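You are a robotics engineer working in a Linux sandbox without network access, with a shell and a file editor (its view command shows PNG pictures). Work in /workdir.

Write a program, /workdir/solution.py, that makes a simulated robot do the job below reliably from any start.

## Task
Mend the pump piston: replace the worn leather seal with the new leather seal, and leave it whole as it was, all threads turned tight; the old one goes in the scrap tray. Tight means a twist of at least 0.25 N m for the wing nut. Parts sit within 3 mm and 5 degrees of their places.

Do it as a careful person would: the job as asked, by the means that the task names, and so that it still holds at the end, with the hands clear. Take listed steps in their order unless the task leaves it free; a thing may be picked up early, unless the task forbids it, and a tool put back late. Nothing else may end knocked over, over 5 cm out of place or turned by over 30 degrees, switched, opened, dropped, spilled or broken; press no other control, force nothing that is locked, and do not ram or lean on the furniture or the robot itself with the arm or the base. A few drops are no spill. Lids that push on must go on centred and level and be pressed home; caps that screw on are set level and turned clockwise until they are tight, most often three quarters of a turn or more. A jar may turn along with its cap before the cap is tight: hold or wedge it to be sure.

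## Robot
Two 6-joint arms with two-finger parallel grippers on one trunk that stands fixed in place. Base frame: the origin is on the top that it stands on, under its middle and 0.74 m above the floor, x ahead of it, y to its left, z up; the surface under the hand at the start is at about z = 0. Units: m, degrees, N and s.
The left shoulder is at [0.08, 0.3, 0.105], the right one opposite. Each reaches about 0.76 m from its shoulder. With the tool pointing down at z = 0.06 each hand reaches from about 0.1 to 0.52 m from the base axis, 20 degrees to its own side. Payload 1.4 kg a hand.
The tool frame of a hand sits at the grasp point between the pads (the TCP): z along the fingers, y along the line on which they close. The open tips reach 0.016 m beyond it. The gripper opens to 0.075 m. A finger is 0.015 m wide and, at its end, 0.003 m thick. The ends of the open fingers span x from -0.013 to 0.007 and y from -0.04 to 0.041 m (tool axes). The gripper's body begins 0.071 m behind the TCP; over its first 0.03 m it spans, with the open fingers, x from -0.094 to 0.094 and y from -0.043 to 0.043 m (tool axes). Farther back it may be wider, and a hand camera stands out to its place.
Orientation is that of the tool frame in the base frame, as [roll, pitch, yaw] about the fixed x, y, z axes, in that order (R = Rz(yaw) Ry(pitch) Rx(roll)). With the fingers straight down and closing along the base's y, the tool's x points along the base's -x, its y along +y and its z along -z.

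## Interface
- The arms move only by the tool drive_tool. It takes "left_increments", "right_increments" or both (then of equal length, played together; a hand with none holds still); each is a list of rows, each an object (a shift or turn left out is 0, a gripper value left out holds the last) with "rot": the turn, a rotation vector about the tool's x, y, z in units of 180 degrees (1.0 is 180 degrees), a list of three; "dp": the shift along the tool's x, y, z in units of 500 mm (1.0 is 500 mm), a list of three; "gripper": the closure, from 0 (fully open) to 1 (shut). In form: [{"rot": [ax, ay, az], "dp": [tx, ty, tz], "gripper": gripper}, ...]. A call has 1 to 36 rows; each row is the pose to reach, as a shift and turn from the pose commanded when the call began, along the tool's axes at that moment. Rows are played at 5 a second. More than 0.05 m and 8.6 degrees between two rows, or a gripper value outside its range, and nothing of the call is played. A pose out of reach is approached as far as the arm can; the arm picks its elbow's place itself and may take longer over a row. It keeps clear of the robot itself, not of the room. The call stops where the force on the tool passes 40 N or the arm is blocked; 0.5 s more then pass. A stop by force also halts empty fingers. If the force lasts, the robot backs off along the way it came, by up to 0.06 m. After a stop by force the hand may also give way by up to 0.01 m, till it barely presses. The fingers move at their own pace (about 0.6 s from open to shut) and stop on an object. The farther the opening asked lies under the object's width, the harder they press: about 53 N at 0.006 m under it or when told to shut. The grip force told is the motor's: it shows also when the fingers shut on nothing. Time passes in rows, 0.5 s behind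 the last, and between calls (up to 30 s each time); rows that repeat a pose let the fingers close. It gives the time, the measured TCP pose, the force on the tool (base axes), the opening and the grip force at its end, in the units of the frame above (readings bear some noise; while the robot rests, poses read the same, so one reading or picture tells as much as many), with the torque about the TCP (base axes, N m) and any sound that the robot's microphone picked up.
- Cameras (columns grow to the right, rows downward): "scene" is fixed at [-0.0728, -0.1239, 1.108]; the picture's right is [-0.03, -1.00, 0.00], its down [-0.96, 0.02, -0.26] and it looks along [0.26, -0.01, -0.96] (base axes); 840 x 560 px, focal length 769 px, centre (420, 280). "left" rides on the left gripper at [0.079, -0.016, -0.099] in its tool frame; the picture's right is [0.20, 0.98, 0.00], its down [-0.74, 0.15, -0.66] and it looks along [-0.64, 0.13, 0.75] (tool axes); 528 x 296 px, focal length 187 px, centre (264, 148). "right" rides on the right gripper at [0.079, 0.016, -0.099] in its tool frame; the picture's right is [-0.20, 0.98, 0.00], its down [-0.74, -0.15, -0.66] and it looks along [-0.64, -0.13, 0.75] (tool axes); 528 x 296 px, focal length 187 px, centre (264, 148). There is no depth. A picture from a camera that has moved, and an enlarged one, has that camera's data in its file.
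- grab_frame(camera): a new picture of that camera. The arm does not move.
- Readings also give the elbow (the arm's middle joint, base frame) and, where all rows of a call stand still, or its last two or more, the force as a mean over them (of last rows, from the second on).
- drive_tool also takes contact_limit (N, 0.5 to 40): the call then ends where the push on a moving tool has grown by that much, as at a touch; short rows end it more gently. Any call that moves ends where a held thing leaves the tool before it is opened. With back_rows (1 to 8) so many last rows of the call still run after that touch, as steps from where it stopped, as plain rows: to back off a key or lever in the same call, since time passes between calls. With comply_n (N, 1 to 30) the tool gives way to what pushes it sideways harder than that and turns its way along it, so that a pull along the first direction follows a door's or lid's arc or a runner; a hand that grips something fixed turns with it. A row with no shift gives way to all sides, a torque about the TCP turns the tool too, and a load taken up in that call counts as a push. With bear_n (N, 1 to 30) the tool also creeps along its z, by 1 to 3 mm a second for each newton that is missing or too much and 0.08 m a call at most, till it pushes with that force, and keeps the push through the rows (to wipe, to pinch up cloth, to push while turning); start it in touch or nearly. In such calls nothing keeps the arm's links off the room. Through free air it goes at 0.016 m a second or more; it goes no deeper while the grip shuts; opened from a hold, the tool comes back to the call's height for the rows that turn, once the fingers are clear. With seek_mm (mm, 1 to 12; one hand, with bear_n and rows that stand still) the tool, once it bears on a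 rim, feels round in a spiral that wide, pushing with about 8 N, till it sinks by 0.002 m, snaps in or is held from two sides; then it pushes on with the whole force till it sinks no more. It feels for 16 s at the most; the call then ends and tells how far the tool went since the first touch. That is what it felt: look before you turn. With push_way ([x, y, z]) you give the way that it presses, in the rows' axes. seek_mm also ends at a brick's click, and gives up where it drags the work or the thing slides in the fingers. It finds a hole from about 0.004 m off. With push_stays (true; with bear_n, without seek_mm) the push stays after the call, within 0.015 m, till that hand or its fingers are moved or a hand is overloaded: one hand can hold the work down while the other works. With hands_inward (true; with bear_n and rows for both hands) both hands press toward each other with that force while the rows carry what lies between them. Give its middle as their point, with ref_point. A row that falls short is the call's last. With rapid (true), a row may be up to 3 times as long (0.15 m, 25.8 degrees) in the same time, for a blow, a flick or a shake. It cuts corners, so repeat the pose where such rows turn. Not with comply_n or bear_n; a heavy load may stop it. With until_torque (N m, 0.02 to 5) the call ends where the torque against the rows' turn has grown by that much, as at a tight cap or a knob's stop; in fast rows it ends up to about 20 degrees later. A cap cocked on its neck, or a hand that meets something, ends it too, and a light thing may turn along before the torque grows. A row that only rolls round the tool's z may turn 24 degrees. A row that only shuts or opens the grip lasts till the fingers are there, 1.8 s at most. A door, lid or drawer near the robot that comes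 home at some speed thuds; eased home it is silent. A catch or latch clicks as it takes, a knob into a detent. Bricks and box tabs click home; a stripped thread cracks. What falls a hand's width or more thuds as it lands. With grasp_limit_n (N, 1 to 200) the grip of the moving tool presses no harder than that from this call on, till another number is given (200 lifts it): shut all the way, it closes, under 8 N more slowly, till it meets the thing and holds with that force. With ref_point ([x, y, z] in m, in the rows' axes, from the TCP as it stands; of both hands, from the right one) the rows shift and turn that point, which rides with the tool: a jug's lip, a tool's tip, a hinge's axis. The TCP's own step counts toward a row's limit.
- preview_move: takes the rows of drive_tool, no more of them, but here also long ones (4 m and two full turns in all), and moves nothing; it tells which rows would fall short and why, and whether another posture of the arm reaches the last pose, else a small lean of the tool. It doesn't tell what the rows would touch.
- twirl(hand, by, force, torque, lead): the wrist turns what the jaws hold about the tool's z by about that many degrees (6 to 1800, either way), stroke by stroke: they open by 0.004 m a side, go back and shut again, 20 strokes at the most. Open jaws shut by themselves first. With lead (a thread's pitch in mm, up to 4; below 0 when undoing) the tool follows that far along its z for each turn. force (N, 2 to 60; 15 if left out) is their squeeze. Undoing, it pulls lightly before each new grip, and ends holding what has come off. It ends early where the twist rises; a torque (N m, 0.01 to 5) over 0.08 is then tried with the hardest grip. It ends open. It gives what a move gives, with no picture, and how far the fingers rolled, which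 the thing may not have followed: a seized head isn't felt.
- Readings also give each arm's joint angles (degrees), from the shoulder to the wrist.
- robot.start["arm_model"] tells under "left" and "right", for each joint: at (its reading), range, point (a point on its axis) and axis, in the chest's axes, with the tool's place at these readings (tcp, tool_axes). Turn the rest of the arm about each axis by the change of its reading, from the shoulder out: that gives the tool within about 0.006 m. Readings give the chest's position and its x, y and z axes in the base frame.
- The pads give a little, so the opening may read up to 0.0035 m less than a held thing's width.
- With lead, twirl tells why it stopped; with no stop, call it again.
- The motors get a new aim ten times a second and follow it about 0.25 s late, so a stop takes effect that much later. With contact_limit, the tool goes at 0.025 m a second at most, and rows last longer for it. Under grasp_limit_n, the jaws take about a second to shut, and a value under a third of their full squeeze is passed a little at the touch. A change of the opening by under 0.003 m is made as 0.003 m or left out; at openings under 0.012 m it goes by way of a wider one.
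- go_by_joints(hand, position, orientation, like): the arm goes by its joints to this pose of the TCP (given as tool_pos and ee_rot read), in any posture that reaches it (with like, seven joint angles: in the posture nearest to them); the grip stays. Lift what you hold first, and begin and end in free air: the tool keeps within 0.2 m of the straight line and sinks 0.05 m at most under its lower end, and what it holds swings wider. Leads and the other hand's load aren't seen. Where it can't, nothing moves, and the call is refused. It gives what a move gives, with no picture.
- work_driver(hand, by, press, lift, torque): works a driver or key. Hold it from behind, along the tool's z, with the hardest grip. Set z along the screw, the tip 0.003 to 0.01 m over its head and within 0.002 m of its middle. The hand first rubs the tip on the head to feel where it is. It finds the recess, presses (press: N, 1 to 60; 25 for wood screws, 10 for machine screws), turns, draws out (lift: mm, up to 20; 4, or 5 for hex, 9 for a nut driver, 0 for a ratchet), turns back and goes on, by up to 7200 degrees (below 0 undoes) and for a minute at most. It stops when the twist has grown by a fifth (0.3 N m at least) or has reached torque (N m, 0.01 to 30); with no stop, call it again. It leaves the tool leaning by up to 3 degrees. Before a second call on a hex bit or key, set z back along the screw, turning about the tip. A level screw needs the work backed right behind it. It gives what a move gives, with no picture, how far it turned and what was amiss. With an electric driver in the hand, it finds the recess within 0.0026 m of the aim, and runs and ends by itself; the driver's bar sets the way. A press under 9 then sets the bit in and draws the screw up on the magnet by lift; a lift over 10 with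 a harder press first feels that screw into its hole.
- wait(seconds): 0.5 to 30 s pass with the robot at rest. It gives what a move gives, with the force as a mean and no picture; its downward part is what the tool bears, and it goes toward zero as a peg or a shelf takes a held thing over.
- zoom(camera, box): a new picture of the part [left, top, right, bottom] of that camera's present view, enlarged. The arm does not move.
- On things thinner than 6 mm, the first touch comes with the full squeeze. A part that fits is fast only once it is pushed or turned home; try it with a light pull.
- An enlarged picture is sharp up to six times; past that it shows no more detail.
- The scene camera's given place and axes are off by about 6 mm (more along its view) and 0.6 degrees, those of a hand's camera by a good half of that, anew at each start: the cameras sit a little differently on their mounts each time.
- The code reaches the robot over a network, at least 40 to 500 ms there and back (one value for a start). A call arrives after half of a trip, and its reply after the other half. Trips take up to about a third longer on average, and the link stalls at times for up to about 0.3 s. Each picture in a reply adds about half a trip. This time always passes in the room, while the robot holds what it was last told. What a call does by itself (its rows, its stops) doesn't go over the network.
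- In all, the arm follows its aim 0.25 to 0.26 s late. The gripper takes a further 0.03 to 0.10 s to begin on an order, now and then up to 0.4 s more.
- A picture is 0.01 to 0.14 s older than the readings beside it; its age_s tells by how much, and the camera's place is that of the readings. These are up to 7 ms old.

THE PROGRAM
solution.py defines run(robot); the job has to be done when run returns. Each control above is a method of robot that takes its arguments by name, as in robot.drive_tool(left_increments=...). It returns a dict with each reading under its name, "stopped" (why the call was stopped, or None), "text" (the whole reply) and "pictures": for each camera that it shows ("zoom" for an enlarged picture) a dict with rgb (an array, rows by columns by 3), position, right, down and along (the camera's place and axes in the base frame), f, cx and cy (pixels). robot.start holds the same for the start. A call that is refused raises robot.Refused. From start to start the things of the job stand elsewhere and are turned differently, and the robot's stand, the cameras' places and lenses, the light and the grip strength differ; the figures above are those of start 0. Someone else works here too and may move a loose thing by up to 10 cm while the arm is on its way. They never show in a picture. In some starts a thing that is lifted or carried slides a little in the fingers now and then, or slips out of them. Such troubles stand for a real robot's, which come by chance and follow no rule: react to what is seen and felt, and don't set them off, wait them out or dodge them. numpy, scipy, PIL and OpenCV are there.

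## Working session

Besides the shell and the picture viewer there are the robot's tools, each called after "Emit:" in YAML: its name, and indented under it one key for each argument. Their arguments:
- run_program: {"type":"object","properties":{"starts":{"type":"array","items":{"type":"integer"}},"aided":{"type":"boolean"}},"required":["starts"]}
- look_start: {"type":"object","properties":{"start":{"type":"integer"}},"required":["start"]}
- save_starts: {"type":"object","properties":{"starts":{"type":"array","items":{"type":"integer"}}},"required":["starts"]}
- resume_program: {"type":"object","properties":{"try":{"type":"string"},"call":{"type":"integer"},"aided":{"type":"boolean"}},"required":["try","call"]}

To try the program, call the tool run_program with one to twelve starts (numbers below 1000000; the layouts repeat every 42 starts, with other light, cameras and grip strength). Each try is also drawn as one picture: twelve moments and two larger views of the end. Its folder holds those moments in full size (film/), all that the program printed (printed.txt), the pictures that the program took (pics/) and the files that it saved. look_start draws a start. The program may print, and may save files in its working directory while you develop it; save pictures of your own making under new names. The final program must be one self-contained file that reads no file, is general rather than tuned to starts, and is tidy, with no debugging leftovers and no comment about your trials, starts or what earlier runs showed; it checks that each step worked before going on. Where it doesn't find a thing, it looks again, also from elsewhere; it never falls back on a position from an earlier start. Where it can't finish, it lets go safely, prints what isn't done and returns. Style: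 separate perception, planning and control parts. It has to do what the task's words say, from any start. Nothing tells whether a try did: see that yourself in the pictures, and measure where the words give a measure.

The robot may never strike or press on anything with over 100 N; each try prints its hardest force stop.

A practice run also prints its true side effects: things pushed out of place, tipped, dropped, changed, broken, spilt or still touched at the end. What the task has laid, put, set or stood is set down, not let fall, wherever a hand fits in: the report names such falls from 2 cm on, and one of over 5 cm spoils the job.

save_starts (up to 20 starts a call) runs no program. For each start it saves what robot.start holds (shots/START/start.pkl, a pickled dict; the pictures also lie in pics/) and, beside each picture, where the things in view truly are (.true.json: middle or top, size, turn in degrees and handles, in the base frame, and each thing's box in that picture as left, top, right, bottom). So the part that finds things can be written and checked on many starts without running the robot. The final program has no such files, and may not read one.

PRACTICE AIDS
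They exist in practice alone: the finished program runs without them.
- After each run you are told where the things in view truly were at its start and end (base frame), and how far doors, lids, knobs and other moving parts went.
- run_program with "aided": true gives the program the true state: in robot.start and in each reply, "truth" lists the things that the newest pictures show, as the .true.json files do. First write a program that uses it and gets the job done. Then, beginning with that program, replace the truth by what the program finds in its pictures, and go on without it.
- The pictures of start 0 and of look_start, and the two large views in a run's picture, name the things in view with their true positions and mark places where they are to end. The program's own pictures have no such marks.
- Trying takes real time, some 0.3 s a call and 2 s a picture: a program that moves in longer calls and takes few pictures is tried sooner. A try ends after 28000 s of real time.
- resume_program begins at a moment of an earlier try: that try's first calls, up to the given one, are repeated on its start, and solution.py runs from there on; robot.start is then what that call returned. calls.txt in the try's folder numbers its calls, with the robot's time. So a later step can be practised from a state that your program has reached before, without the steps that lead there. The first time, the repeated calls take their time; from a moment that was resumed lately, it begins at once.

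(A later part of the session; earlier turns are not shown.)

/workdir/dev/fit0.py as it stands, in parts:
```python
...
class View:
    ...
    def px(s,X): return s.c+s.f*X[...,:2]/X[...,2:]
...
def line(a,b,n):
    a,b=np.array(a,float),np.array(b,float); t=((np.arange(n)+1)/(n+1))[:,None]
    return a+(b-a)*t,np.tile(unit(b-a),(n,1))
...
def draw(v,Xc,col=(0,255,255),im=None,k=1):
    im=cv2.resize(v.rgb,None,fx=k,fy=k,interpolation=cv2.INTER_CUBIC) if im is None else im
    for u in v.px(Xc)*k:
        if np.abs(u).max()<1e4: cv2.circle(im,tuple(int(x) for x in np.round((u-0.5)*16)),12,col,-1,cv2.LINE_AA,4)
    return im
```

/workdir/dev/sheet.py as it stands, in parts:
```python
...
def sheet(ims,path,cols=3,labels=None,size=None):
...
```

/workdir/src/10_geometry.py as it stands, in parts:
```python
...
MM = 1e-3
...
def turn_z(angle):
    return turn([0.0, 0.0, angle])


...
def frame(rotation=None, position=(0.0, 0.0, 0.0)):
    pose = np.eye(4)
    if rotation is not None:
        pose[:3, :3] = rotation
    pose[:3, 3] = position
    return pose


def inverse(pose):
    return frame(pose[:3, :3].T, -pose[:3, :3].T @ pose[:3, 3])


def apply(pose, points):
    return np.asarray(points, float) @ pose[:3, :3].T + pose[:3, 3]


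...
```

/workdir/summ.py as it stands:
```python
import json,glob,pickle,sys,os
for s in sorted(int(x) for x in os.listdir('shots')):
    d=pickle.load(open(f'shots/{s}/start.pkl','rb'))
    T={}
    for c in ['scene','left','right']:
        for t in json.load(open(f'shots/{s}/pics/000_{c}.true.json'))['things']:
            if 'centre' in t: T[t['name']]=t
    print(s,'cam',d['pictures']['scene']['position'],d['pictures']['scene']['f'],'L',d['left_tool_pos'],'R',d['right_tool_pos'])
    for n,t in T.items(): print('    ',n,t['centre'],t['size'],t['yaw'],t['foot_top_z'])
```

```bash
cd /workdir; cat dev/cal3.py; cat dev/tips.py; cat dev/tips2.py; cat dev/sheet.py; cat dev/e5.py; cat dev/e3.py
```

```text
import sys; sys.path.insert(0,'/workdir/dev')
exec(open('/workdir/dev/fit0.py').read())
import pickle
from kin import Kin
np.set_printoptions(precision=2,suppress=True,linewidth=170)
for s in (10,8,20):
    log,st,side=pickle.load(open(f'runs/007_start{s}/log.pkl','rb')); K=Kin(st,side); prev=None; E=[];S=[];Fs=[]
    for tag,rd,pic,cp,cR in log:
        if tag!='full': continue
        qr=np.radians(np.array(rd[side+'_joint angles'])[K.J]); qc=K.ik(frame(cR,cp),qr)
        q=K.ik(frame(Rotation.from_euler('xyz',rd[side+'_ee_rot'],degrees=True).as_matrix(),rd[side+'_tool_pos']),qr)
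        if prev is not None: E.append(np.degrees(qc-q)); S.append(np.degrees(q-prev)); Fs.append(K.jac(q).T@np.r_[rd[side+'_force'],rd[side+'_ft_torque']])
        prev=q
    E,S,Fs=np.array(E),np.array(S),np.array(Fs)
    for j in range(6):
        p,m=S[:,j]>2,S[:,j]<-2
        print(s,'J',j+1,'+: %.2f sd %.2f  -: %.2f sd %.2f'%(E[p,j].mean(),E[p,j].std(),E[m,j].mean(),E[m,j].std()),'tau~e',np.linalg.lstsq(np.c_[np.radians(E),np.ones(len(E))],Fs[:,j],rcond=None)[0].round(1))
import sys; sys.path.insert(0,'/workdir/dev')
exec(open('/workdir/dev/fit0.py').read())
import pickle
np.set_printoptions(precision=2,suppress=True,linewidth=170)
for s in (10,8):
  log,st=pickle.load(open(f'runs/008_start{s}/log.pkl','rb'))
  for side in('left','right'):
    rows=[]
    for sd,rd,pic in log:
        if sd!=side or pic['f']<500: continue
        tool=frame(Rotation.from_euler('xyz',rd[side+'_ee_rot'],degrees=True).as_matrix(),rd[side+'_tool_pos'])
        v=View(pic); M=inverse(tool)@v.pose; gap=rd[side+'_finger_gap']
        if gap<0.01: continue
        im=cv2.resize(v.img,None,fx=3,fy=3,interpolation=cv2.INTER_CUBIC); g=im[...,1]; bg=np.median(g[:150]); fg=np.percentile(g[-200:],5)
        m=g<(bg+fg)/2; n,lab,stt,_=cv2.connectedComponentsWithStats(m.astype(np.uint8)); big=np.argsort(-stt[1:,4])[:2]+1
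        tips=[]
        for b in big:
            y,x=np.nonzero(lab==b); d=np.c_[((np.c_[x,y]+0.5)/3-v.c)/v.f,np.ones(len(x))]@M[:3,:3].T
            ang=np.arctan2(-d[:,0],d[:,2]); a0=np.sort(ang)[8]; k=ang<a0+0.005
            tips.append((np.mean(d[k,1]/np.hypot(d[k,0],d[k,2])),a0))
        tips.sort(); rows.append((gap,tips[0][0],tips[1][0],np.degrees(tips[0][1]),np.degrees(tips[1][1])))
    r=np.array(rows); k,c=np.polyfit(r[:,0],r[:,2]-r[:,1],1); a=np.radians(r[:,3:].mean())
    print(s,side,'read mount',M[:3,3]*1e3,'range %.2f extra %.2f'%(1e3/k,c/k*1e3),'tip-cam',np.array([-np.sin(a),(r[:,1]+r[:,2]).mean()/2,np.cos(a)])*1e3/k,'ang',r[:,3],r[:,4],'mid',(r[:,1]+r[:,2])/2/k*1e3)
import sys; sys.path.insert(0,'/workdir/dev')
exec(open('/workdir/dev/fit0.py').read())
import pickle
from sheet import sheet
log,st=pickle.load(open(f'runs/008_start10/log.pkl','rb'))
def rect(v,T,o,a,b,ra,rb,k):
    A,B=np.meshgrid(np.arange(ra[0],ra[1],1/k),np.arange(rb[1],rb[0],-1/k))
    X=(np.array(o)+A[...,None]*np.array(a)+B[...,None]*np.array(b))*MM
    im=np.clip((v.sample(v.px(apply(T,X)))/255)**0.6*300,0,255).astype(np.uint8)
    st=5 if k>10 else 10
    for t in range(-100,200,st):
        x=int((t-ra[0])*k); y=int((rb[1]-t)*k)
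        if x>=0: im[::4,x:x+1]=(0,255,255)
        if 0<=y: im[y:y+1,::4]=(0,255,255)
        cv2.putText(im,str(t),(x+2,10),0,0.35,(0,0,255),1); cv2.putText(im,str(t),(2,y-2),0,0.35,(0,0,255),1)
    return cv2.copyMakeBorder(im,0,600-im.shape[0],0,420-im.shape[1],0)
out=[]
for i,k,ra,rb,rx in((0,14,(-8,22),(-22,20),(-20,10)),(1,6,(-20,50),(-78,22),(-55,15))):
    side,rd,pic=log[i]; tool=frame(Rotation.from_euler('xyz',rd[side+'_ee_rot'],degrees=True).as_matrix(),rd[side+'_tool_pos'])
    v=View(pic); M=inverse(tool)@v.pose; M[:3,3]=np.array([7+69.47,-14.7,15.5-112.4])*MM
    out.append(rect(v,inverse(M),[7,-37.5,0],[0,-1,0],[0,0,1],ra,rb,k))
    out.append(rect(v,inverse(M),[0,37.5,0],[1,0,0],[0,0,1],rx,rb,k))
sheet(out,'view/a.png',4)
import numpy as np,cv2
def sheet(ims,path,cols=3,labels=None,size=None):
    out=[]
    for i,im in enumerate(ims):
        im=np.ascontiguousarray(im[...,::-1]).astype(np.uint8)
        if size: im=cv2.resize(im,size,interpolation=cv2.INTER_AREA)
        if labels: cv2.putText(im,str(labels[i]),(3,14),0,0.45,(0,255,255),1)
        out.append(im)
    while len(out)%cols: out.append(out[0]*0)
    cv2.imwrite(path,np.vstack([np.hstack(out[i:i+cols]) for i in range(0,len(out),cols)]))
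def pose_of(r,side): return frame(Rotation.from_euler('xyz',r[side+'_ee_rot'],degrees=True).as_matrix(),r[side+'_tool_pos'])
def run(robot):
    side='left'; K=Chain(robot.start,side)
    T=frame(turn_z(-0.7)@turn([0,-0.15,0])@np.diag([-1.,1,-1]),[0.3,0.25,0.14]); qc=K.joints(T)
    print(np.abs(difference(K.pose(qc),T)).max())
    r=robot.go_by_joints(hand=side,position=list(T[:3,3]),orientation=list(Rotation.from_matrix(T[:3,:3]).as_euler('xyz',degrees=True)))
    log=[]
    def go(qs,tag):
        nonlocal T,qc
        rows=[]
        for q in qs:
            N=K.pose(q); D=inverse(T)@N; rows.append({'dp':list(D[:3,3]/0.5),'rot':list(rotvec_of(D[:3,:3])/np.pi)})
        r=robot.drive_tool(**{side+'_increments':rows}); T=N; qc=q
        log.append((tag,np.array(qs),K.joints(pose_of(r,side)),np.radians(r[side+'_joint angles'])[K.JOINTS],r[side+'_force'],r[side+'_ft_torque'],r['clock']))
    go([qc],'init')
    for j in range(6):
        e=np.eye(6)[j]*np.radians(1)
        q0=qc.copy()
        go([qc+1.5*e,qc+3*e],('big',j))
        for i in range(10): go([qc+0.1*e],('ramp',j))
        go([qc-1.5*e],('back',j))
        for i in range(14): go([qc-0.1*e],('rampb',j))
        go([log[-1][2]*np.eye(6)[j]+qc*(1-np.eye(6)[j])],('relax',j))
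        for amp in (1.0,1.3,1.6,1.6,2.0,2.0,2.5,2.5,-1.0,-1.3,-1.6,-1.6,-2,-2,-2.5,-2.5):
            c=log[-1][2]*np.eye(6)[j]+qc*(1-np.eye(6)[j])
            go([c+amp*e*(0.4 if j==0 else 1),c],('pulse',j))
        go([(qc+q0)/2,q0],'home')
    import pickle; pickle.dump(log,open('log.pkl','wb'))
def gbj(a,p,R):
    a.last=a.r.go_by_joints(hand=a.side,position=[float(x) for x in p],orientation=list(Rot.from_matrix(R).as_euler('xyz',degrees=True))); a.p=np.array(p,float); a.R=R
def run(robot):
    T=truth(robot.start); P=np.array(T['wing nut']['centre']); pic=robot.start['pictures']['scene']
    log=[]
    def shot(tag,r,cam):
        log.append((tag,{k:v for k,v in a.last.items() if k not in('pictures','truth','text')},r['pictures'][cam],a.p.copy(),a.R.copy()))
    side='left' if P[1]>0 else 'right'
    a=Arm(robot,side); K=Kin(robot.start,side)
    shot('scene_p',zoom_at(robot,'scene',pic,[P[0],P[1],0.06],58),'zoom')
    shot('scene_s',zoom_at(robot,'scene',pic,T['new leather seal']['centre'],47),'zoom')
    shot('scene_t',zoom_at(robot,'scene',pic,T['scrap tray']['centre'],60),'zoom')
    b=K.base; az=np.degrees(np.arctan2(P[1]-b[1],P[0]-b[0]))
    gbj(a,[0.33,b[1],0.15],down(0,10)); a.show()
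    gbj(a,[0.38,b[1],0.14],down(0,0))
    for dz in np.arange(0.01,0.04,0.002):
        r=robot.preview_move(**{side+'_increments':a.rows(a.p+[0,0,dz],a.R)})
        if 'short' in r['text']: print(dz,np.degrees(K.ik(frame(a.R,a.p+[0,0,dz]))).round(1),r['text'][:150]); break
    gbj(a,[0.36,b[1],0.19],down(0,20))
    rng=np.random.default_rng(1)
    n=0
    while n<26:
        yaw=az+rng.uniform(-90,90); pitch=rng.uniform(0,25)
        R=rpy([0,0,az])@rpy([rng.uniform(-8,8),-pitch,0])@down(yaw-az)
        off=rng.uniform(-0.07,0.07,2); z=rng.uniform(0.175,0.21) if np.hypot(*off)<0.2 else 0.1
        p=np.r_[P[:2]+off,z]; q=K.ik(frame(R,p))
        if q is None or (q<K.lim[:,0]+0.08).any() or (q>K.lim[:,1]-0.08).any(): continue
        try: gbj(a,p,R)
        except robot.Refused as e: print('ref',e); continue
        a.last=robot.wait(seconds=0.5); n+=1
        r=robot.grab_frame(camera=side); shot('full',r,side)
        shot('zoom',zoom_at(robot,side,r['pictures'][side],[P[0],P[1],0.04],70),'zoom')
    pickle.dump((log,{k:v for k,v in robot.start.items() if k!='pictures'},side),open('log.pkl','wb'))
```

View /workdir/start0/pics/000_scene.png

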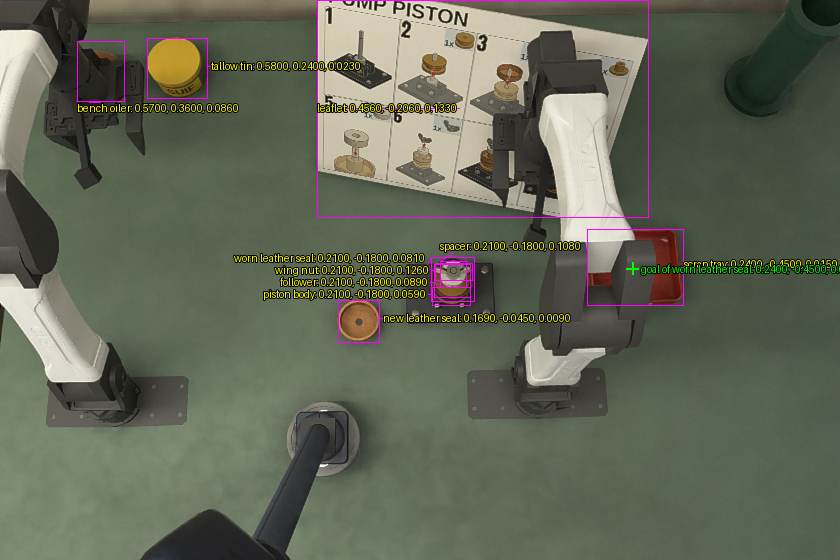

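```bash
cd /workdir; cat > dev/t.py <<'E'
import sys; sys.path.insert(0,'dev')
import pickle,numpy as np
from sheet import sheet
log,st,side=pickle.load(open('runs/007_start10/log.pkl','rb'))
ims=[l[2]['rgb'] for l in log]
sheet(ims[3:15],'view/a.png',3,size=(528,296))
E
python dev/t.py; cat dev/cal2.py; python summ.py | head -50
```

```text
import sys; sys.path.insert(0,'/workdir/dev')
exec(open('/workdir/dev/fit0.py').read())
import pickle
from kin import Kin
from scipy.optimize import least_squares
np.set_printoptions(precision=2,suppress=True,linewidth=170)
D=pickle.load(open('dev/calib1.pkl','rb'))
for s in (10,8,20):
    E=[d for d in D if d[0]==s]; side=E[0][1]; K=Kin(E[0][2],side)
    tool=lambda rd:frame(Rotation.from_euler('xyz',rd[side+'_ee_rot'],degrees=True).as_matrix(),rd[side+'_tool_pos'])
    M=[inverse(tool(d[3]))@d[4] for d in E]; dm=np.array([difference(m,M[0]) for m in M]); M0=displaced(M[0],dm.mean(0))
    print(s,side,'mount',M0[:3,3]*1e3,'sd',dm.std(0)[:3]*1e3,np.degrees(dm.std(0)[3:])); print((M0[:3,:3].T*1000).round(1).tolist())
    Q=[K.ik(d[4]@inverse(M0),np.radians(np.array(d[3][side+'_joint angles'])[K.J])) for d in E]
    dq=np.array([np.degrees(q)-np.array(d[3][side+'_joint angles'])[K.J] for q,d in zip(Q,E)]); print('ik-read',dq.mean(0),dq.std(0))
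    def res(x): return np.array([difference(d[5],K.fk(q+x[:6])@displaced(M0,x[6:12])) for q,d in zip(Q,E)])
    sol=least_squares(lambda x:np.r_[(res(x)/np.r_[[.0005]*3,[.003]*3]).ravel(),x/np.r_[[.04]*6,[.003]*3,[.006]*3]],np.zeros(12))
    print('off',np.degrees(sol.x[:6]),'mount',sol.x[6:9]*1e3,np.degrees(sol.x[9:])); r=res(sol.x)
    print('rms',r.std(0)[:3]*1e3,np.degrees(r.std(0)[3:]))
    Mt=displaced(M0,sol.x[6:12])
    for q,d in zip(Q,E):
        qt=K.ik(d[5]@inverse(Mt),q); J=K.jac(q); tau=J.T@np.r_[d[3][side+'_force'],d[3][side+'_ft_torque']]
        print('   dq',np.degrees(qt-q-sol.x[:6]),'tau',tau)
0 cam [-0.0728 -0.1239  1.108 ] 769.3 L [0.399, 0.2921, 0.1165] R [0.3068, -0.2936, 0.1249]
     piston body [0.21, -0.18, 0.059] [0.057, 0.057, 0.026] -90.0 [0.046, 0.072]
     new leather seal [0.169, -0.045, 0.009] [0.061, 0.061, 0.017] 67.0 [0.0, 0.017]
     follower [0.21, -0.18, 0.089] [0.05, 0.05, 0.026] -90.0 [0.076, 0.102]
     spacer [0.21, -0.18, 0.108] [0.035, 0.035, 0.012] -90.0 [0.102, 0.114]
     wing nut [0.21, -0.18, 0.126] [0.05, 0.02, 0.023] -90.0 [0.114, 0.137]
     worn leather seal [0.21, -0.18, 0.081] [0.061, 0.061, 0.017] -90.0 [0.072, 0.089]
     leaflet [0.456, -0.206, 0.133] [0.42, 0.193, 0.265] -103.0 [0.0, 0.265]
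     bench oiler [0.57, 0.36, 0.086] [0.08, 0.08, 0.172] -60.0 [0.0, 0.172]
     scrap tray [0.24, -0.45, 0.015] [0.13, 0.11, 0.03] -90.0 [0.0, 0.03]
     tallow tin [0.58, 0.24, 0.023] [0.082, 0.082, 0.045] -80.0 [0.0, 0.045]
1 cam [-0.014   0.0519  1.0003] 599.0 L [0.3999, 0.2923, 0.1155] R [0.3992, -0.2921, 0.1219]
     piston body [0.31, 0.07, 0.059] [0.057, 0.057, 0.026] -90.0 [0.046, 0.072]
     new leather seal [0.165, 0.14, 0.009] [0.061, 0.061, 0.017] 102.0 [0.0, 0.017]
     follower [0.31, 0.07, 0.089] [0.05, 0.05, 0.026] -90.0 [0.076, 0.102]
     spacer [0.31, 0.07, 0.108] [0.035, 0.035, 0.012] -90.0 [0.102, 0.114]
     wing nut [0.31, 0.07, 0.126] [0.05, 0.02, 0.023] -90.0 [0.114, 0.137]
     worn leather seal [0.31, 0.07, 0.081] [0.061, 0.061, 0.017] -90.0 [0.072, 0.089]
     scrap tray [0.34, -0.2, 0.015] [0.13, 0.11, 0.03] -90.0 [0.0, 0.03]
     pump barrel [0.64, -0.43, 0.108] [0.106, 0.106, 0.215] -90.0 [0.0, 0.215]
     leaflet [0.591, 0.078, 0.133] [0.42, 0.193, 0.265] -77.0 [0.0, 0.265]
     tallow tin [0.68, 0.49, 0.023] [0.082, 0.082, 0.045] -80.0 [0.0, 0.045]
     bench oiler [0.67, 0.61, 0.086] [0.08, 0.08, 0.172] -60.0 [0.0, 0.172]
2 cam [-0.0887  0.0348  1.0157] 738.8 L [0.3996, 0.292, 0.115] R [0.4008, -0.2931, 0.122]
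     piston body [0.31, 0.07, 0.059] [0.057, 0.057, 0.026] -90.0 [0.046, 0.072]
     new leather seal [0.221, 0.153, 0.009] [0.061, 0.061, 0.017] -110.0 [0.0, 0.017]
     follower [0.31, 0.07, 0.089] [0.05, 0.05, 0.026] -90.0 [0.076, 0.102]
     spacer [0.31, 0.07, 0.108] [0.035, 0.035, 0.012] -90.0 [0.102, 0.114]
     wing nut [0.31, 0.07, 0.126] [0.05, 0.02, 0.023] -90.0 [0.114, 0.137]
     worn leather seal [0.31, 0.07, 0.081] [0.061, 0.061, 0.017] -90.0 [0.072, 0.089]
     scrap tray [0.34, -0.2, 0.015] [0.13, 0.11, 0.03] -90.0 [0.0, 0.03]
     leaflet [0.593, 0.1, 0.133] [0.42, 0.193, 0.265] -107.0 [0.0, 0.265]
     pump barrel [0.64, -0.43, 0.108] [0.106, 0.106, 0.215] -90.0 [0.0, 0.215]
     tallow tin [0.68, 0.49, 0.023] [0.082, 0.082, 0.045] -80.0 [0.0, 0.045]
     bench oiler [0.67, 0.61, 0.086] [0.08, 0.08, 0.172] -60.0 [0.0, 0.172]
3 cam [0.0152 0.0244 1.0036] 769.3 L [0.3995, 0.2926, 0.1156] R [0.4007, -0.2928, 0.1224]
     piston body [0.31, 0.07, 0.059] [0.057, 0.057, 0.026] -90.0 [0.046, 0.072]
     new leather seal [0.258, 0.218, 0.009] [0.061, 0.061, 0.017] 111.0 [0.0, 0.017]
     follower [0.31, 0.07, 0.089] [0.05, 0.05, 0.026] -90.0 [0.076, 0.102]
     spacer [0.31, 0.07, 0.108] [0.035, 0.035, 0.012] -90.0 [0.102, 0.114]
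     wing nut [0.31, 0.07, 0.126] [0.05, 0.02, 0.023] -90.0 [0.114, 0.137]
     worn leather seal [0.31, 0.07, 0.081] [0.061, 0.061, 0.017] -90.0 [0.072, 0.089]
     scrap tray [0.34, -0.2, 0.015] [0.13, 0.11, 0.03] -90.0 [0.0, 0.03]
     pump barrel [0.64, -0.43, 0.108] [0.106, 0.106, 0.215] -90.0 [0.0, 0.215]
     leaflet [0.569, -0.051, 0.133] [0.42, 0.193, 0.265] -106.0 [0.0, 0.265]
     tallow tin [0.68, 0.49, 0.023] [0.082, 0.082, 0.045] -80.0 [0.0, 0.045]
     bench oiler [0.67, 0.61, 0.086] [0.08, 0.08, 0.172] -60.0 [0.0, 0.172]
4 cam [-0.145  -0.8992  0.6864] 769.3 L [0.4002, 0.2915, 0.1167] R [0.399, -0.2922, 0.1234]
     piston body [0.26, -0.28, 0.059] [0.057, 0.057, 0.026] -90.0 [0.046, 0.072]
     new leather seal [0.284, -0.179, 0.009] [0.061, 0.061, 0.017] 132.0 [0.0, 0.017]Traceback (most recent call last):
  File "/workdir/summ.py", line 9, in <module>
    for n,t in T.items(): print('    ',n,t['centre'],t['size'],t['yaw'],t['foot_top_z'])
                          ~~~~~^^^^^^^^^^^^^^^^^^^^^^^^^^^^^^^^^^^^^^^^^^^^^^^^^^^^^^^^^
BrokenPipeError: [Errno 32] Broken pipe
```

View /workdir/view/a.png

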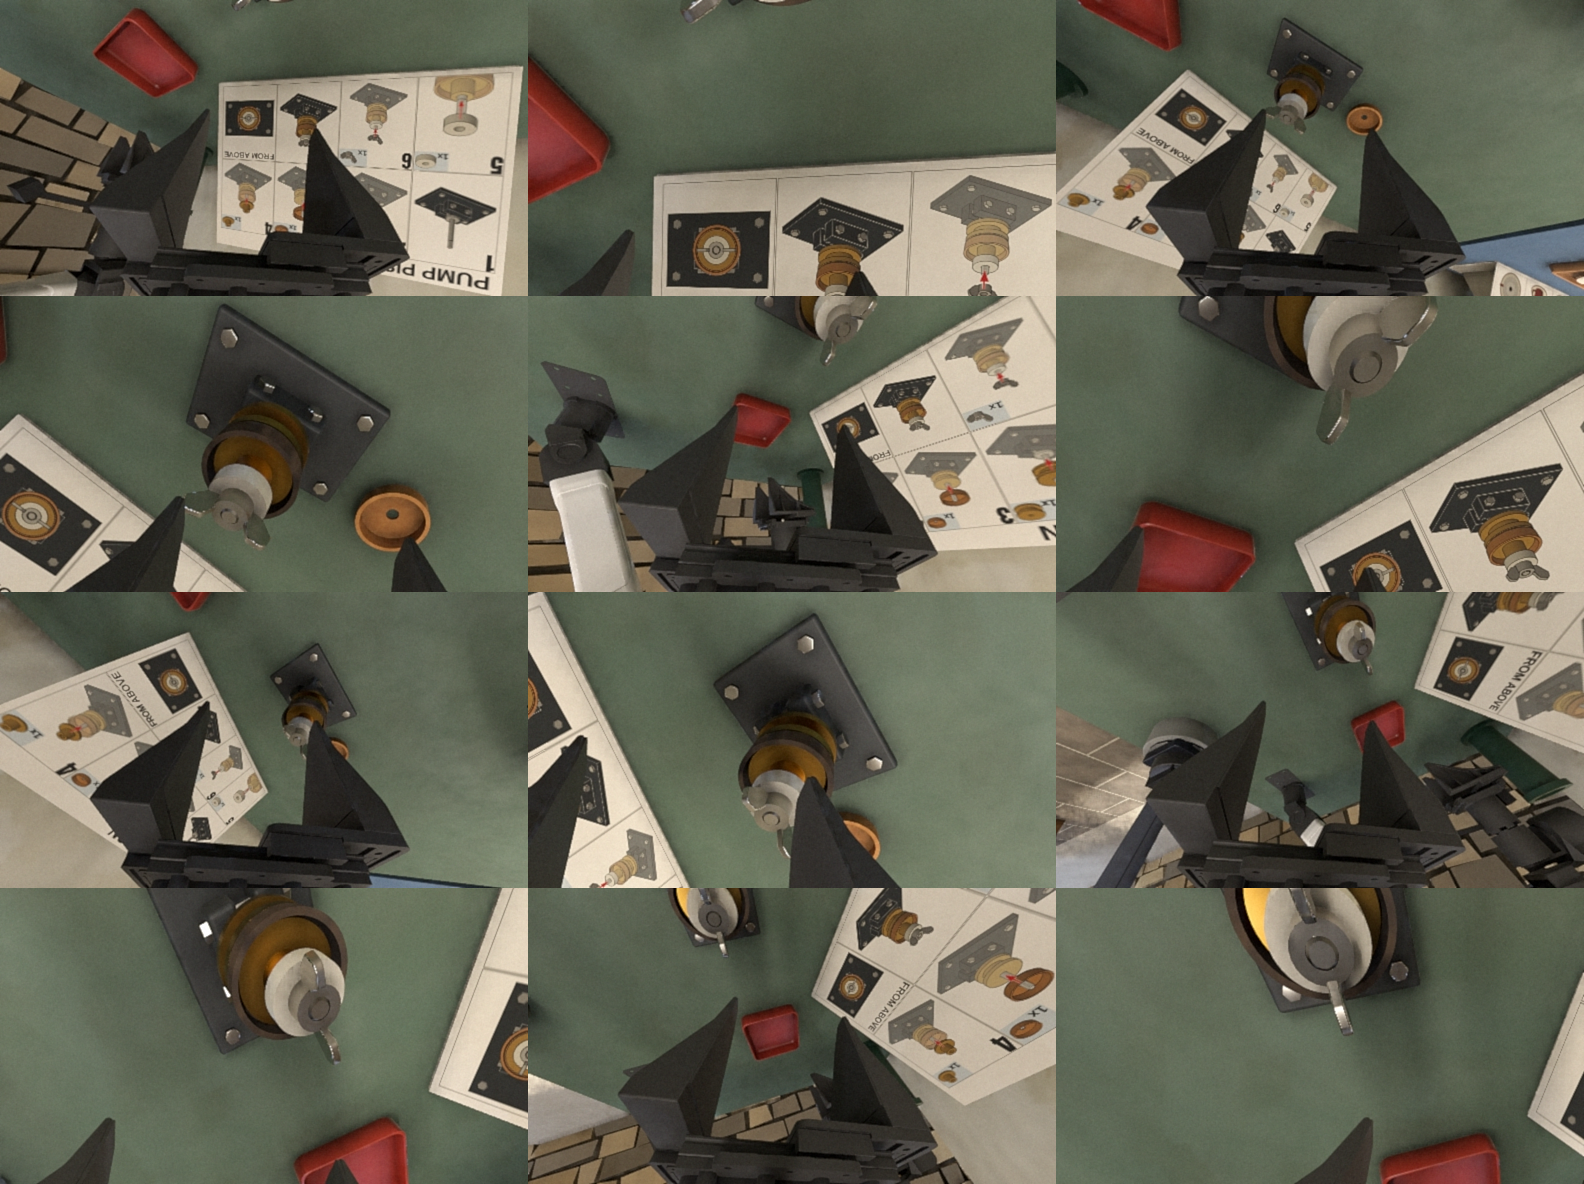

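```bash
cd /workdir; cat > dev/data.py <<'E'
import sys,glob,json,pickle,os
sys.path.insert(0,'/workdir/dev')
import numpy as np,cv2
from sheet import sheet
np.set_printoptions(precision=2,suppress=True,linewidth=170)
STARTS=[s for s in range(40) if s!=28]
def load(s):
    st=pickle.load(open(f'/workdir/shots/{s}/start.pkl','rb')); T={}
    for f in glob.glob(f'/workdir/shots/{s}/pics/*.true.json'):
        d=json.load(open(f)); d=d if isinstance(d,list) else d.get('things',d)
        for t in d:
            if 'centre' in t: T[t['name']]=t
    return st,T
def pic(path):
    p=json.load(open(path+'.json')); p['rgb']=cv2.imread(path+'.png')[...,::-1].copy(); return p
E
cat > dev/t.py <<'E'
import sys; sys.path.insert(0,'dev')
from data import *
exec(open('dev/fit0.py').read())
ims=[]
for s in STARTS:
    st,T=load(s); L=T.get('leaflet'); P=T['wing nut']['centre']; S=T['new leather seal']['centre']; Y=T.get('scrap tray',{}).get('centre',[9,9,9])
    F=frame(turn_z(np.radians(L['yaw']+90)),L['centre'][:2]+[0])
    loc=lambda p:(apply(inverse(F),p)[:2]*1e3).round()
    print(s,'leaf',L['centre'][:2],L['yaw']+90,'piston',P[:2],loc(P),'seal',S[:2],loc(S),'tray',loc(Y),'other',[T[k]['centre'][:2] for k in('tallow tin','bench oiler','pump barrel') if k in T])
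    ims.append(st['pictures']['scene']['rgb'])
sheet(ims[:20],'view/a.png',4,labels=STARTS[:20],size=(420,280))
print(np.array(st['arm_model']['left']['range']))
E
python dev/t.py
```

```text
0 leaf [0.456, -0.206] -13.0 piston [0.21, -0.18] [-246.  -30.] seal [0.169, -0.045] [-316.   92.] tray [-156. -286.] other [[0.58, 0.24], [0.57, 0.36]]
1 leaf [0.591, 0.078] 13.0 piston [0.31, 0.07] [-276.   55.] seal [0.165, 0.14] [-401.  156.] tray [-307. -214.] other [[0.68, 0.49], [0.67, 0.61], [0.64, -0.43]]
2 leaf [0.593, 0.1] -17.0 piston [0.31, 0.07] [-262. -111.] seal [0.221, 0.153] [-371.  -58.] tray [-154. -361.] other [[0.68, 0.49], [0.67, 0.61], [0.64, -0.43]]
3 leaf [0.569, -0.051] -16.0 piston [0.31, 0.07] [-282.   45.] seal [0.258, 0.218] [-373.  173.] tray [-179. -206.] other [[0.68, 0.49], [0.67, 0.61], [0.64, -0.43]]
4 leaf [0.537, -0.376] -7.0 piston [0.26, -0.28] [-287.   62.] seal [0.284, -0.179] [-275.  165.] tray [-224. -203.] other [[0.63, 0.14], [0.62, 0.26]]
5 leaf [0.54, 0.12] -4.0 piston [0.26, 0.02] [-272. -119.] seal [0.308, 0.239] [-240.  103.] tray [-224. -387.] other [[0.63, 0.44], [0.62, 0.56], [0.59, -0.48]]
6 leaf [0.626, 0.04] -2.0 piston [0.31, 0.07] [-317.   19.] seal [0.395, 0.245] [-238.  197.] tray [-277. -250.] other [[0.68, 0.49], [0.67, 0.61], [0.64, -0.43]]
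7 leaf [0.601, -0.1] -14.0 piston [0.31, -0.03] [-299.   -2.] seal [0.344, 0.214] [-325.  242.] tray [-205. -257.] other [[0.68, 0.39], [0.67, 0.51], [0.64, -0.53]]
8 leaf [0.606, -0.292] -4.0 piston [0.31, -0.18] [-303.   91.] seal [0.489, 0.059] [-141.  342.] tray [-254. -176.] other [[0.68, 0.24], [0.67, 0.36]]
9 leaf [0.513, 0.069] -9.0 piston [0.31, -0.03] [-185. -130.] seal [0.218, 0.174] [-308.   58.] tray [-113. -392.] other [[0.68, 0.39], [0.67, 0.51], [0.64, -0.53]]
10 leaf [0.591, 0.039] -19.0 piston [0.31, 0.07] [-276.  -62.] seal [0.335, 0.187] [-290.   57.] tray [-160. -308.] other [[0.68, 0.49], [0.67, 0.61], [0.64, -0.43]]
11 leaf [0.623, 0.095] 4.0 piston [0.31, 0.07] [-314.   -3.] seal [0.246, 0.214] [-368.  145.] tray [-303. -275.] other [[0.68, 0.49], [0.67, 0.61], [0.64, -0.43]]
12 leaf [0.573, -0.21] -10.0 piston [0.26, -0.18] [-313.  -25.] seal [0.363, -0.198] [-209.  -25.] tray [-237. -285.] other [[0.63, 0.24], [0.62, 0.36], [0.59, -0.68]]
13 leaf [0.591, -0.354] 3.0 piston [0.26, -0.28] [-327.   91.] seal [0.38, -0.148] [-200.  217.] tray [-311. -180.] other [[0.63, 0.14], [0.62, 0.26]]
14 leaf [0.639, -0.125] -4.0 piston [0.31, -0.18] [-324.  -78.] seal [0.201, -0.184] [-433.  -89.] tray [-276. -345.] other [[0.68, 0.24], [0.67, 0.36]]
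15 leaf [0.57, 0.055] 6.0 piston [0.31, 0.07] [-257.   42.] seal [0.209, 0.163] [-348.  145.] tray [-255. -230.] other [[0.68, 0.49], [0.67, 0.61], [0.64, -0.43]]
16 leaf [0.649, 0.2] -1.0 piston [0.31, 0.07] [-337. -136.] seal [0.172, 0.183] [-477.  -25.] tray [-302. -405.] other [[0.68, 0.49], [0.67, 0.61], [0.64, -0.43]]
17 leaf [0.651, 0.039] -1.0 piston [0.31, 0.07] [-341.   25.] seal [0.301, 0.217] [-353.  172.] tray [-307. -244.] other [[0.68, 0.49], [0.67, 0.61], [0.64, -0.43]]
18 leaf [0.551, -0.072] 7.0 piston [0.26, 0.02] [-278.  127.] seal [0.353, 0.265] [-155.  359.] tray [-281. -145.] other [[0.63, 0.44], [0.62, 0.56], [0.59, -0.48]]
19 leaf [0.523, -0.002] 0.0 piston [0.26, 0.02] [-263.   22.] seal [0.269, 0.213] [-254.  215.] tray [-233. -248.] other [[0.63, 0.44], [0.62, 0.56], [0.59, -0.48]]
20 leaf [0.54, 0.009] 4.0 piston [0.26, 0.02] [-279.   31.] seal [0.277, 0.236] [-247.  245.] tray [-267. -241.] other [[0.63, 0.44], [0.62, 0.56], [0.59, -0.48]]
21 leaf [0.619, 0.037] 3.0 piston [0.31, 0.17] [-302.  149.] seal [0.413, 0.133] [-201.  107.] tray [-286. -122.] other [[0.68, 0.59], [0.64, -0.33]]
22 leaf [0.528, -0.277] 1.0 piston [0.21, -0.18] [-316.  103.] seal [0.26, 0.076] [-262.  358.] tray [-291. -168.] other [[0.58, 0.24], [0.57, 0.36], [0.54, -0.68]]
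23 leaf [0.562, 0.124] -2.0 piston [0.31, 0.07] [-250.  -63.] seal [0.379, 0.173] [-185.   43.] tray [-211. -332.] other [[0.68, 0.49], [0.67, 0.61], [0.64, -0.43]]
24 leaf [0.623, 0.144] 9.0 piston [0.31, 0.07] [-321.  -24.] seal [0.383, 0.254] [-220.  146.] tray [-333. -295.] other [[0.68, 0.49], [0.67, 0.61], [0.64, -0.43]]
25 leaf [0.585, 0.09] 2.0 piston [0.31, 0.07] [-276.  -10.] seal [0.408, 0.169] [-174.   85.] tray [-255. -281.] other [[0.68, 0.49], [0.67, 0.61], [0.64, -0.43]]
26 leaf [0.503, -0.349] 5.0 piston [0.21, -0.23] [-282.  144.] seal [0.157, -0.043] [-318.  335.] tray [-275. -128.] other [[0.58, 0.19], [0.57, 0.31]]
27 leaf [0.581, -0.051] 1.0 piston [0.31, 0.07] [-269.  126.] seal [0.382, 0.263] [-193.  317.] tray [-244. -145.] other [[0.68, 0.49], [0.67, 0.61], [0.64, -0.43]]
29 leaf [0.626, 0.198] -5.0 piston [0.31, 0.17] [-312.  -55.] seal [0.413, 0.155] [-208.  -61.] tray [-259. -322.] other [[0.68, 0.59], [0.64, -0.33]]
30 leaf [0.602, 0.001] 0.0 piston [0.31, -0.03] [-292.  -31.] seal [0.3, 0.283] [-302.  282.] tray [-262. -301.] other [[0.68, 0.39], [0.67, 0.51], [0.64, -0.53]]
31 leaf [0.537, -0.142] -6.0 piston [0.26, -0.18] [-272.  -67.] seal [0.322, -0.057] [-223.   62.] tray [-213. -332.] other [[0.63, 0.24], [0.62, 0.36], [0.59, -0.68]]
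32 leaf [0.561, 0.192] 19.0 piston [0.31, 0.07] [-277.  -34.] seal [0.331, 0.231] [-205.  112.] tray [-337. -299.] other [[0.67, 0.61], [0.64, -0.43]]
33 leaf [0.583, -0.106] 3.0 piston [0.26, -0.18] [-326.  -57.] seal [0.142, -0.065] [-438.   64.] tray [-311. -328.] other [[0.63, 0.24], [0.62, 0.36], [0.59, -0.68]]
34 leaf [0.572, -0.004] 35.0 piston [0.311, -0.085] [-260.   83.] seal [0.222, 0.174] [-185.  347.] tray [-184. -178.] other [[0.276, 0.474]]
35 leaf [0.576, -0.244] 4.0 piston [0.31, -0.18] [-261.   82.] seal [0.312, -0.065] [-251.  197.] tray [-250. -189.] other [[0.68, 0.24], [0.67, 0.36]]
36 leaf [0.575, -0.045] 6.0 piston [0.31, 0.07] [-252.  142.] seal [0.22, 0.125] [-335.  206.] tray [-250. -130.] other [[0.68, 0.49], [0.67, 0.61], [0.64, -0.43]]
37 leaf [0.521, -0.015] 0.0 piston [0.31, 0.07] [-211.   85.] seal [0.205, 0.102] [-316.  117.] tray [-181. -185.] other [[0.68, 0.49], [0.67, 0.61], [0.64, -0.43]]
38 leaf [0.639, 0.022] -1.0 piston [0.31, 0.07] [-330.   42.] seal [0.319, 0.216] [-323.  188.] tray [-295. -227.] other [[0.67, 0.61], [0.64, -0.43]]
39 leaf [0.591, 0.147] -20.0 piston [0.31, 0.07] [-238. -168.] seal [0.307, 0.185] [-280.  -61.] tray [-117. -412.] other [[0.67, 0.61], [0.64, -0.43]]
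[[-148.  173.]
 [ -88.  118.]
 [   0.    0.]
 [   2.  175.]
 [ -88.   88.]
 [   2.  178.]
 [-118.  118.]]
```

View /workdir/view/a.png

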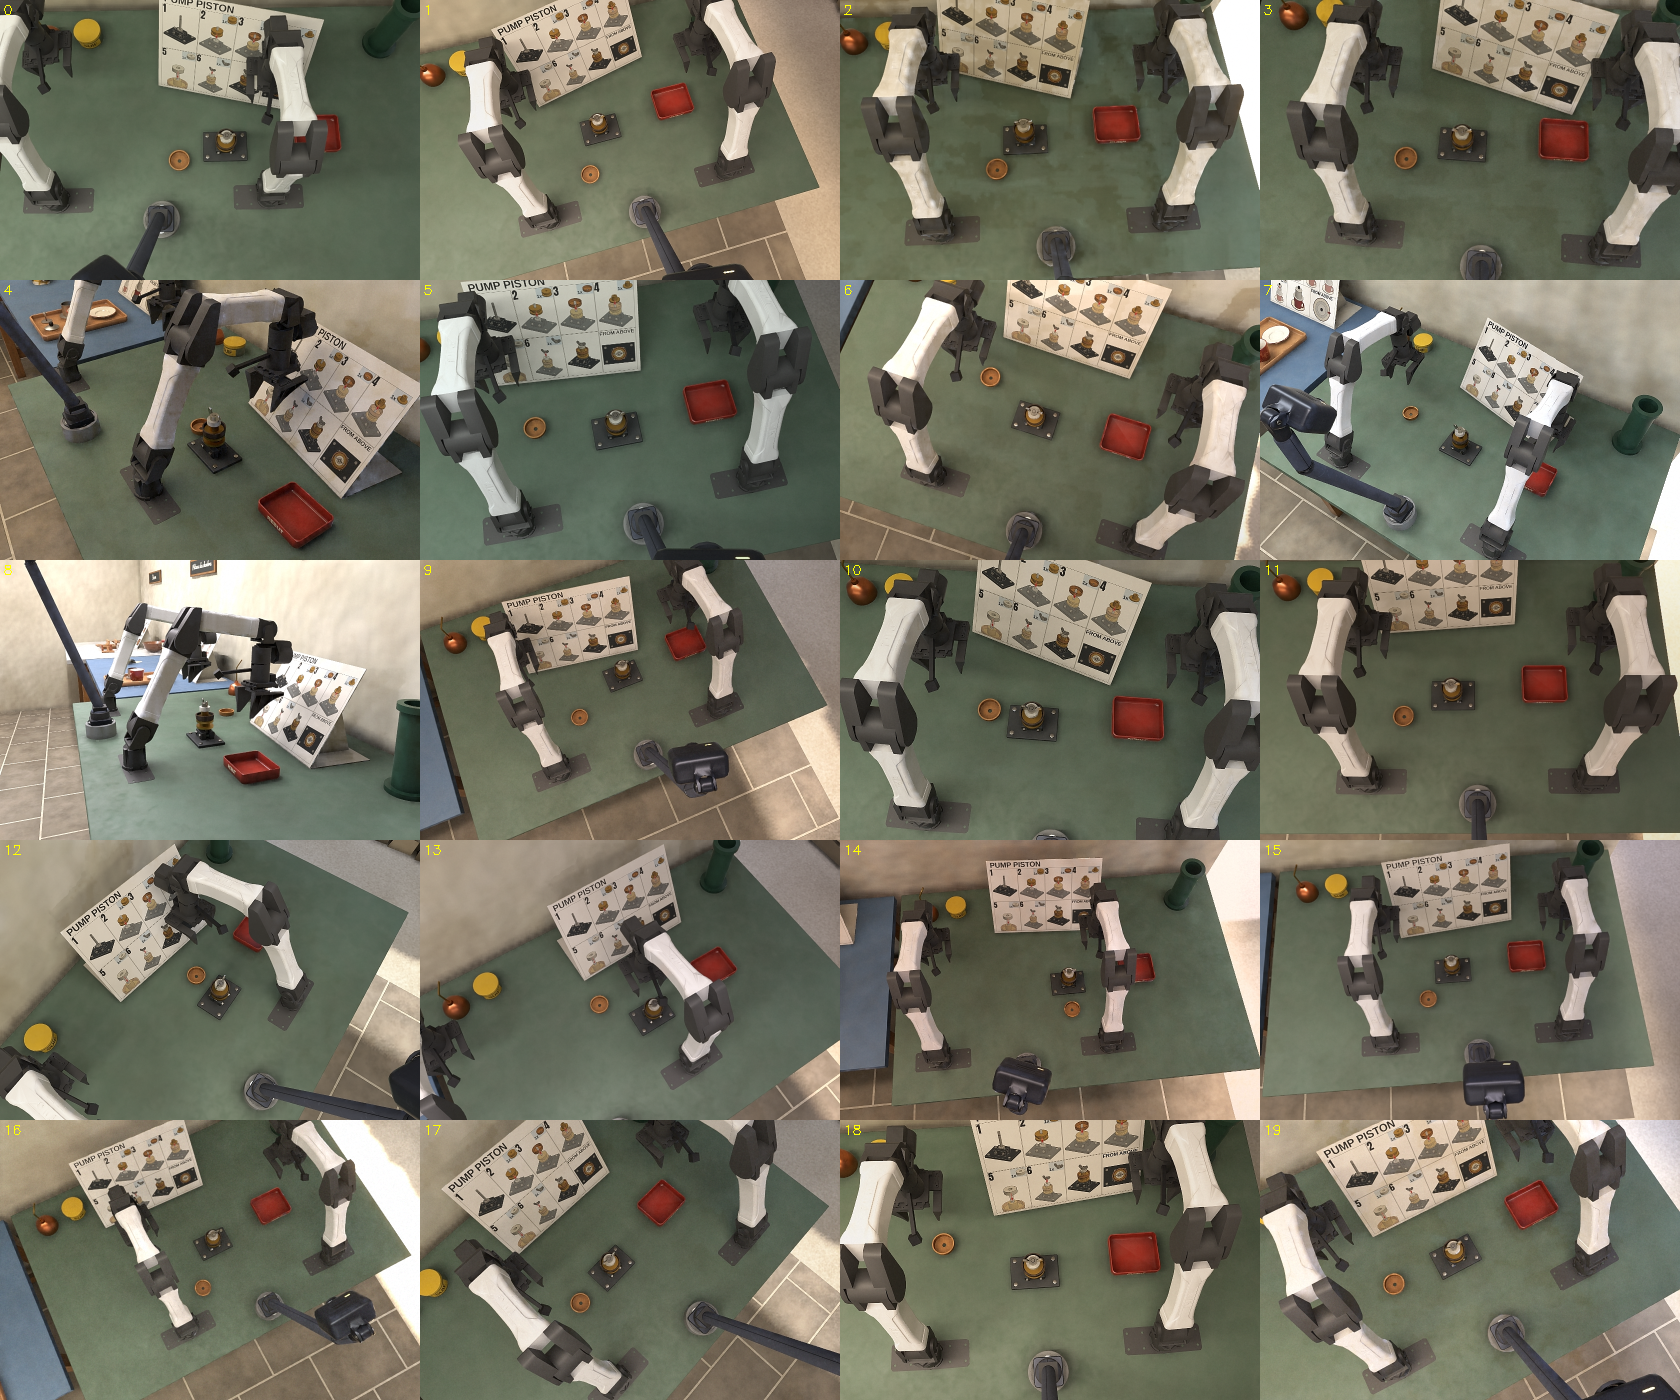

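```bash
cd /workdir; cat > dev/t.py <<'E'
import sys; sys.path.insert(0,'dev')
from data import *
exec(open('dev/fit0.py').read()); exec(open('src/20_kinematics.py').read())
import itertools
ims=[]
def box(lo,hi):
    P=[]
    C=np.array(list(itertools.product(*zip(lo,hi))),float)
    for a,b in itertools.combinations(C,2):
        if (a!=b).sum()==1: P.append(line(a,b,12)[0])
    return np.vstack(P)*MM
for s,side in((4,'right'),(8,'right'),(7,'left'),(0,'left'),(10,'left'),(12,'right')):
    st,T=load(s); v=View(st['pictures']['scene']); tool=frame(Rotation.from_euler('xyz',st[side+'_ee_rot'],degrees=True).as_matrix(),st[side+'_tool_pos'])
    M=inverse(v.pose)@tool; k=3
    im=(255*(v.rgb/255.)**0.55).astype(np.uint8); v.rgb=im
    im=draw(v,apply(M,box((-94,-43,-101),(94,43,-71))),k=k)
    im=draw(v,apply(M,np.array([[7,39,15],[7,-39,15],[79,-16 if side=='left' else 16,-99],[-44,0,-166]])*MM),(255,0,0),im,k)
    c=(v.px(apply(M,[0,0,-0.06]))*k).astype(int); im=np.pad(im,((300,300),(300,300),(0,0))); ims.append(im[c[1]+30:c[1]+570,c[0]+30:c[0]+570])
sheet(ims,'view/a.png',3)
E
python dev/t.py
```

```text
(no output)
```

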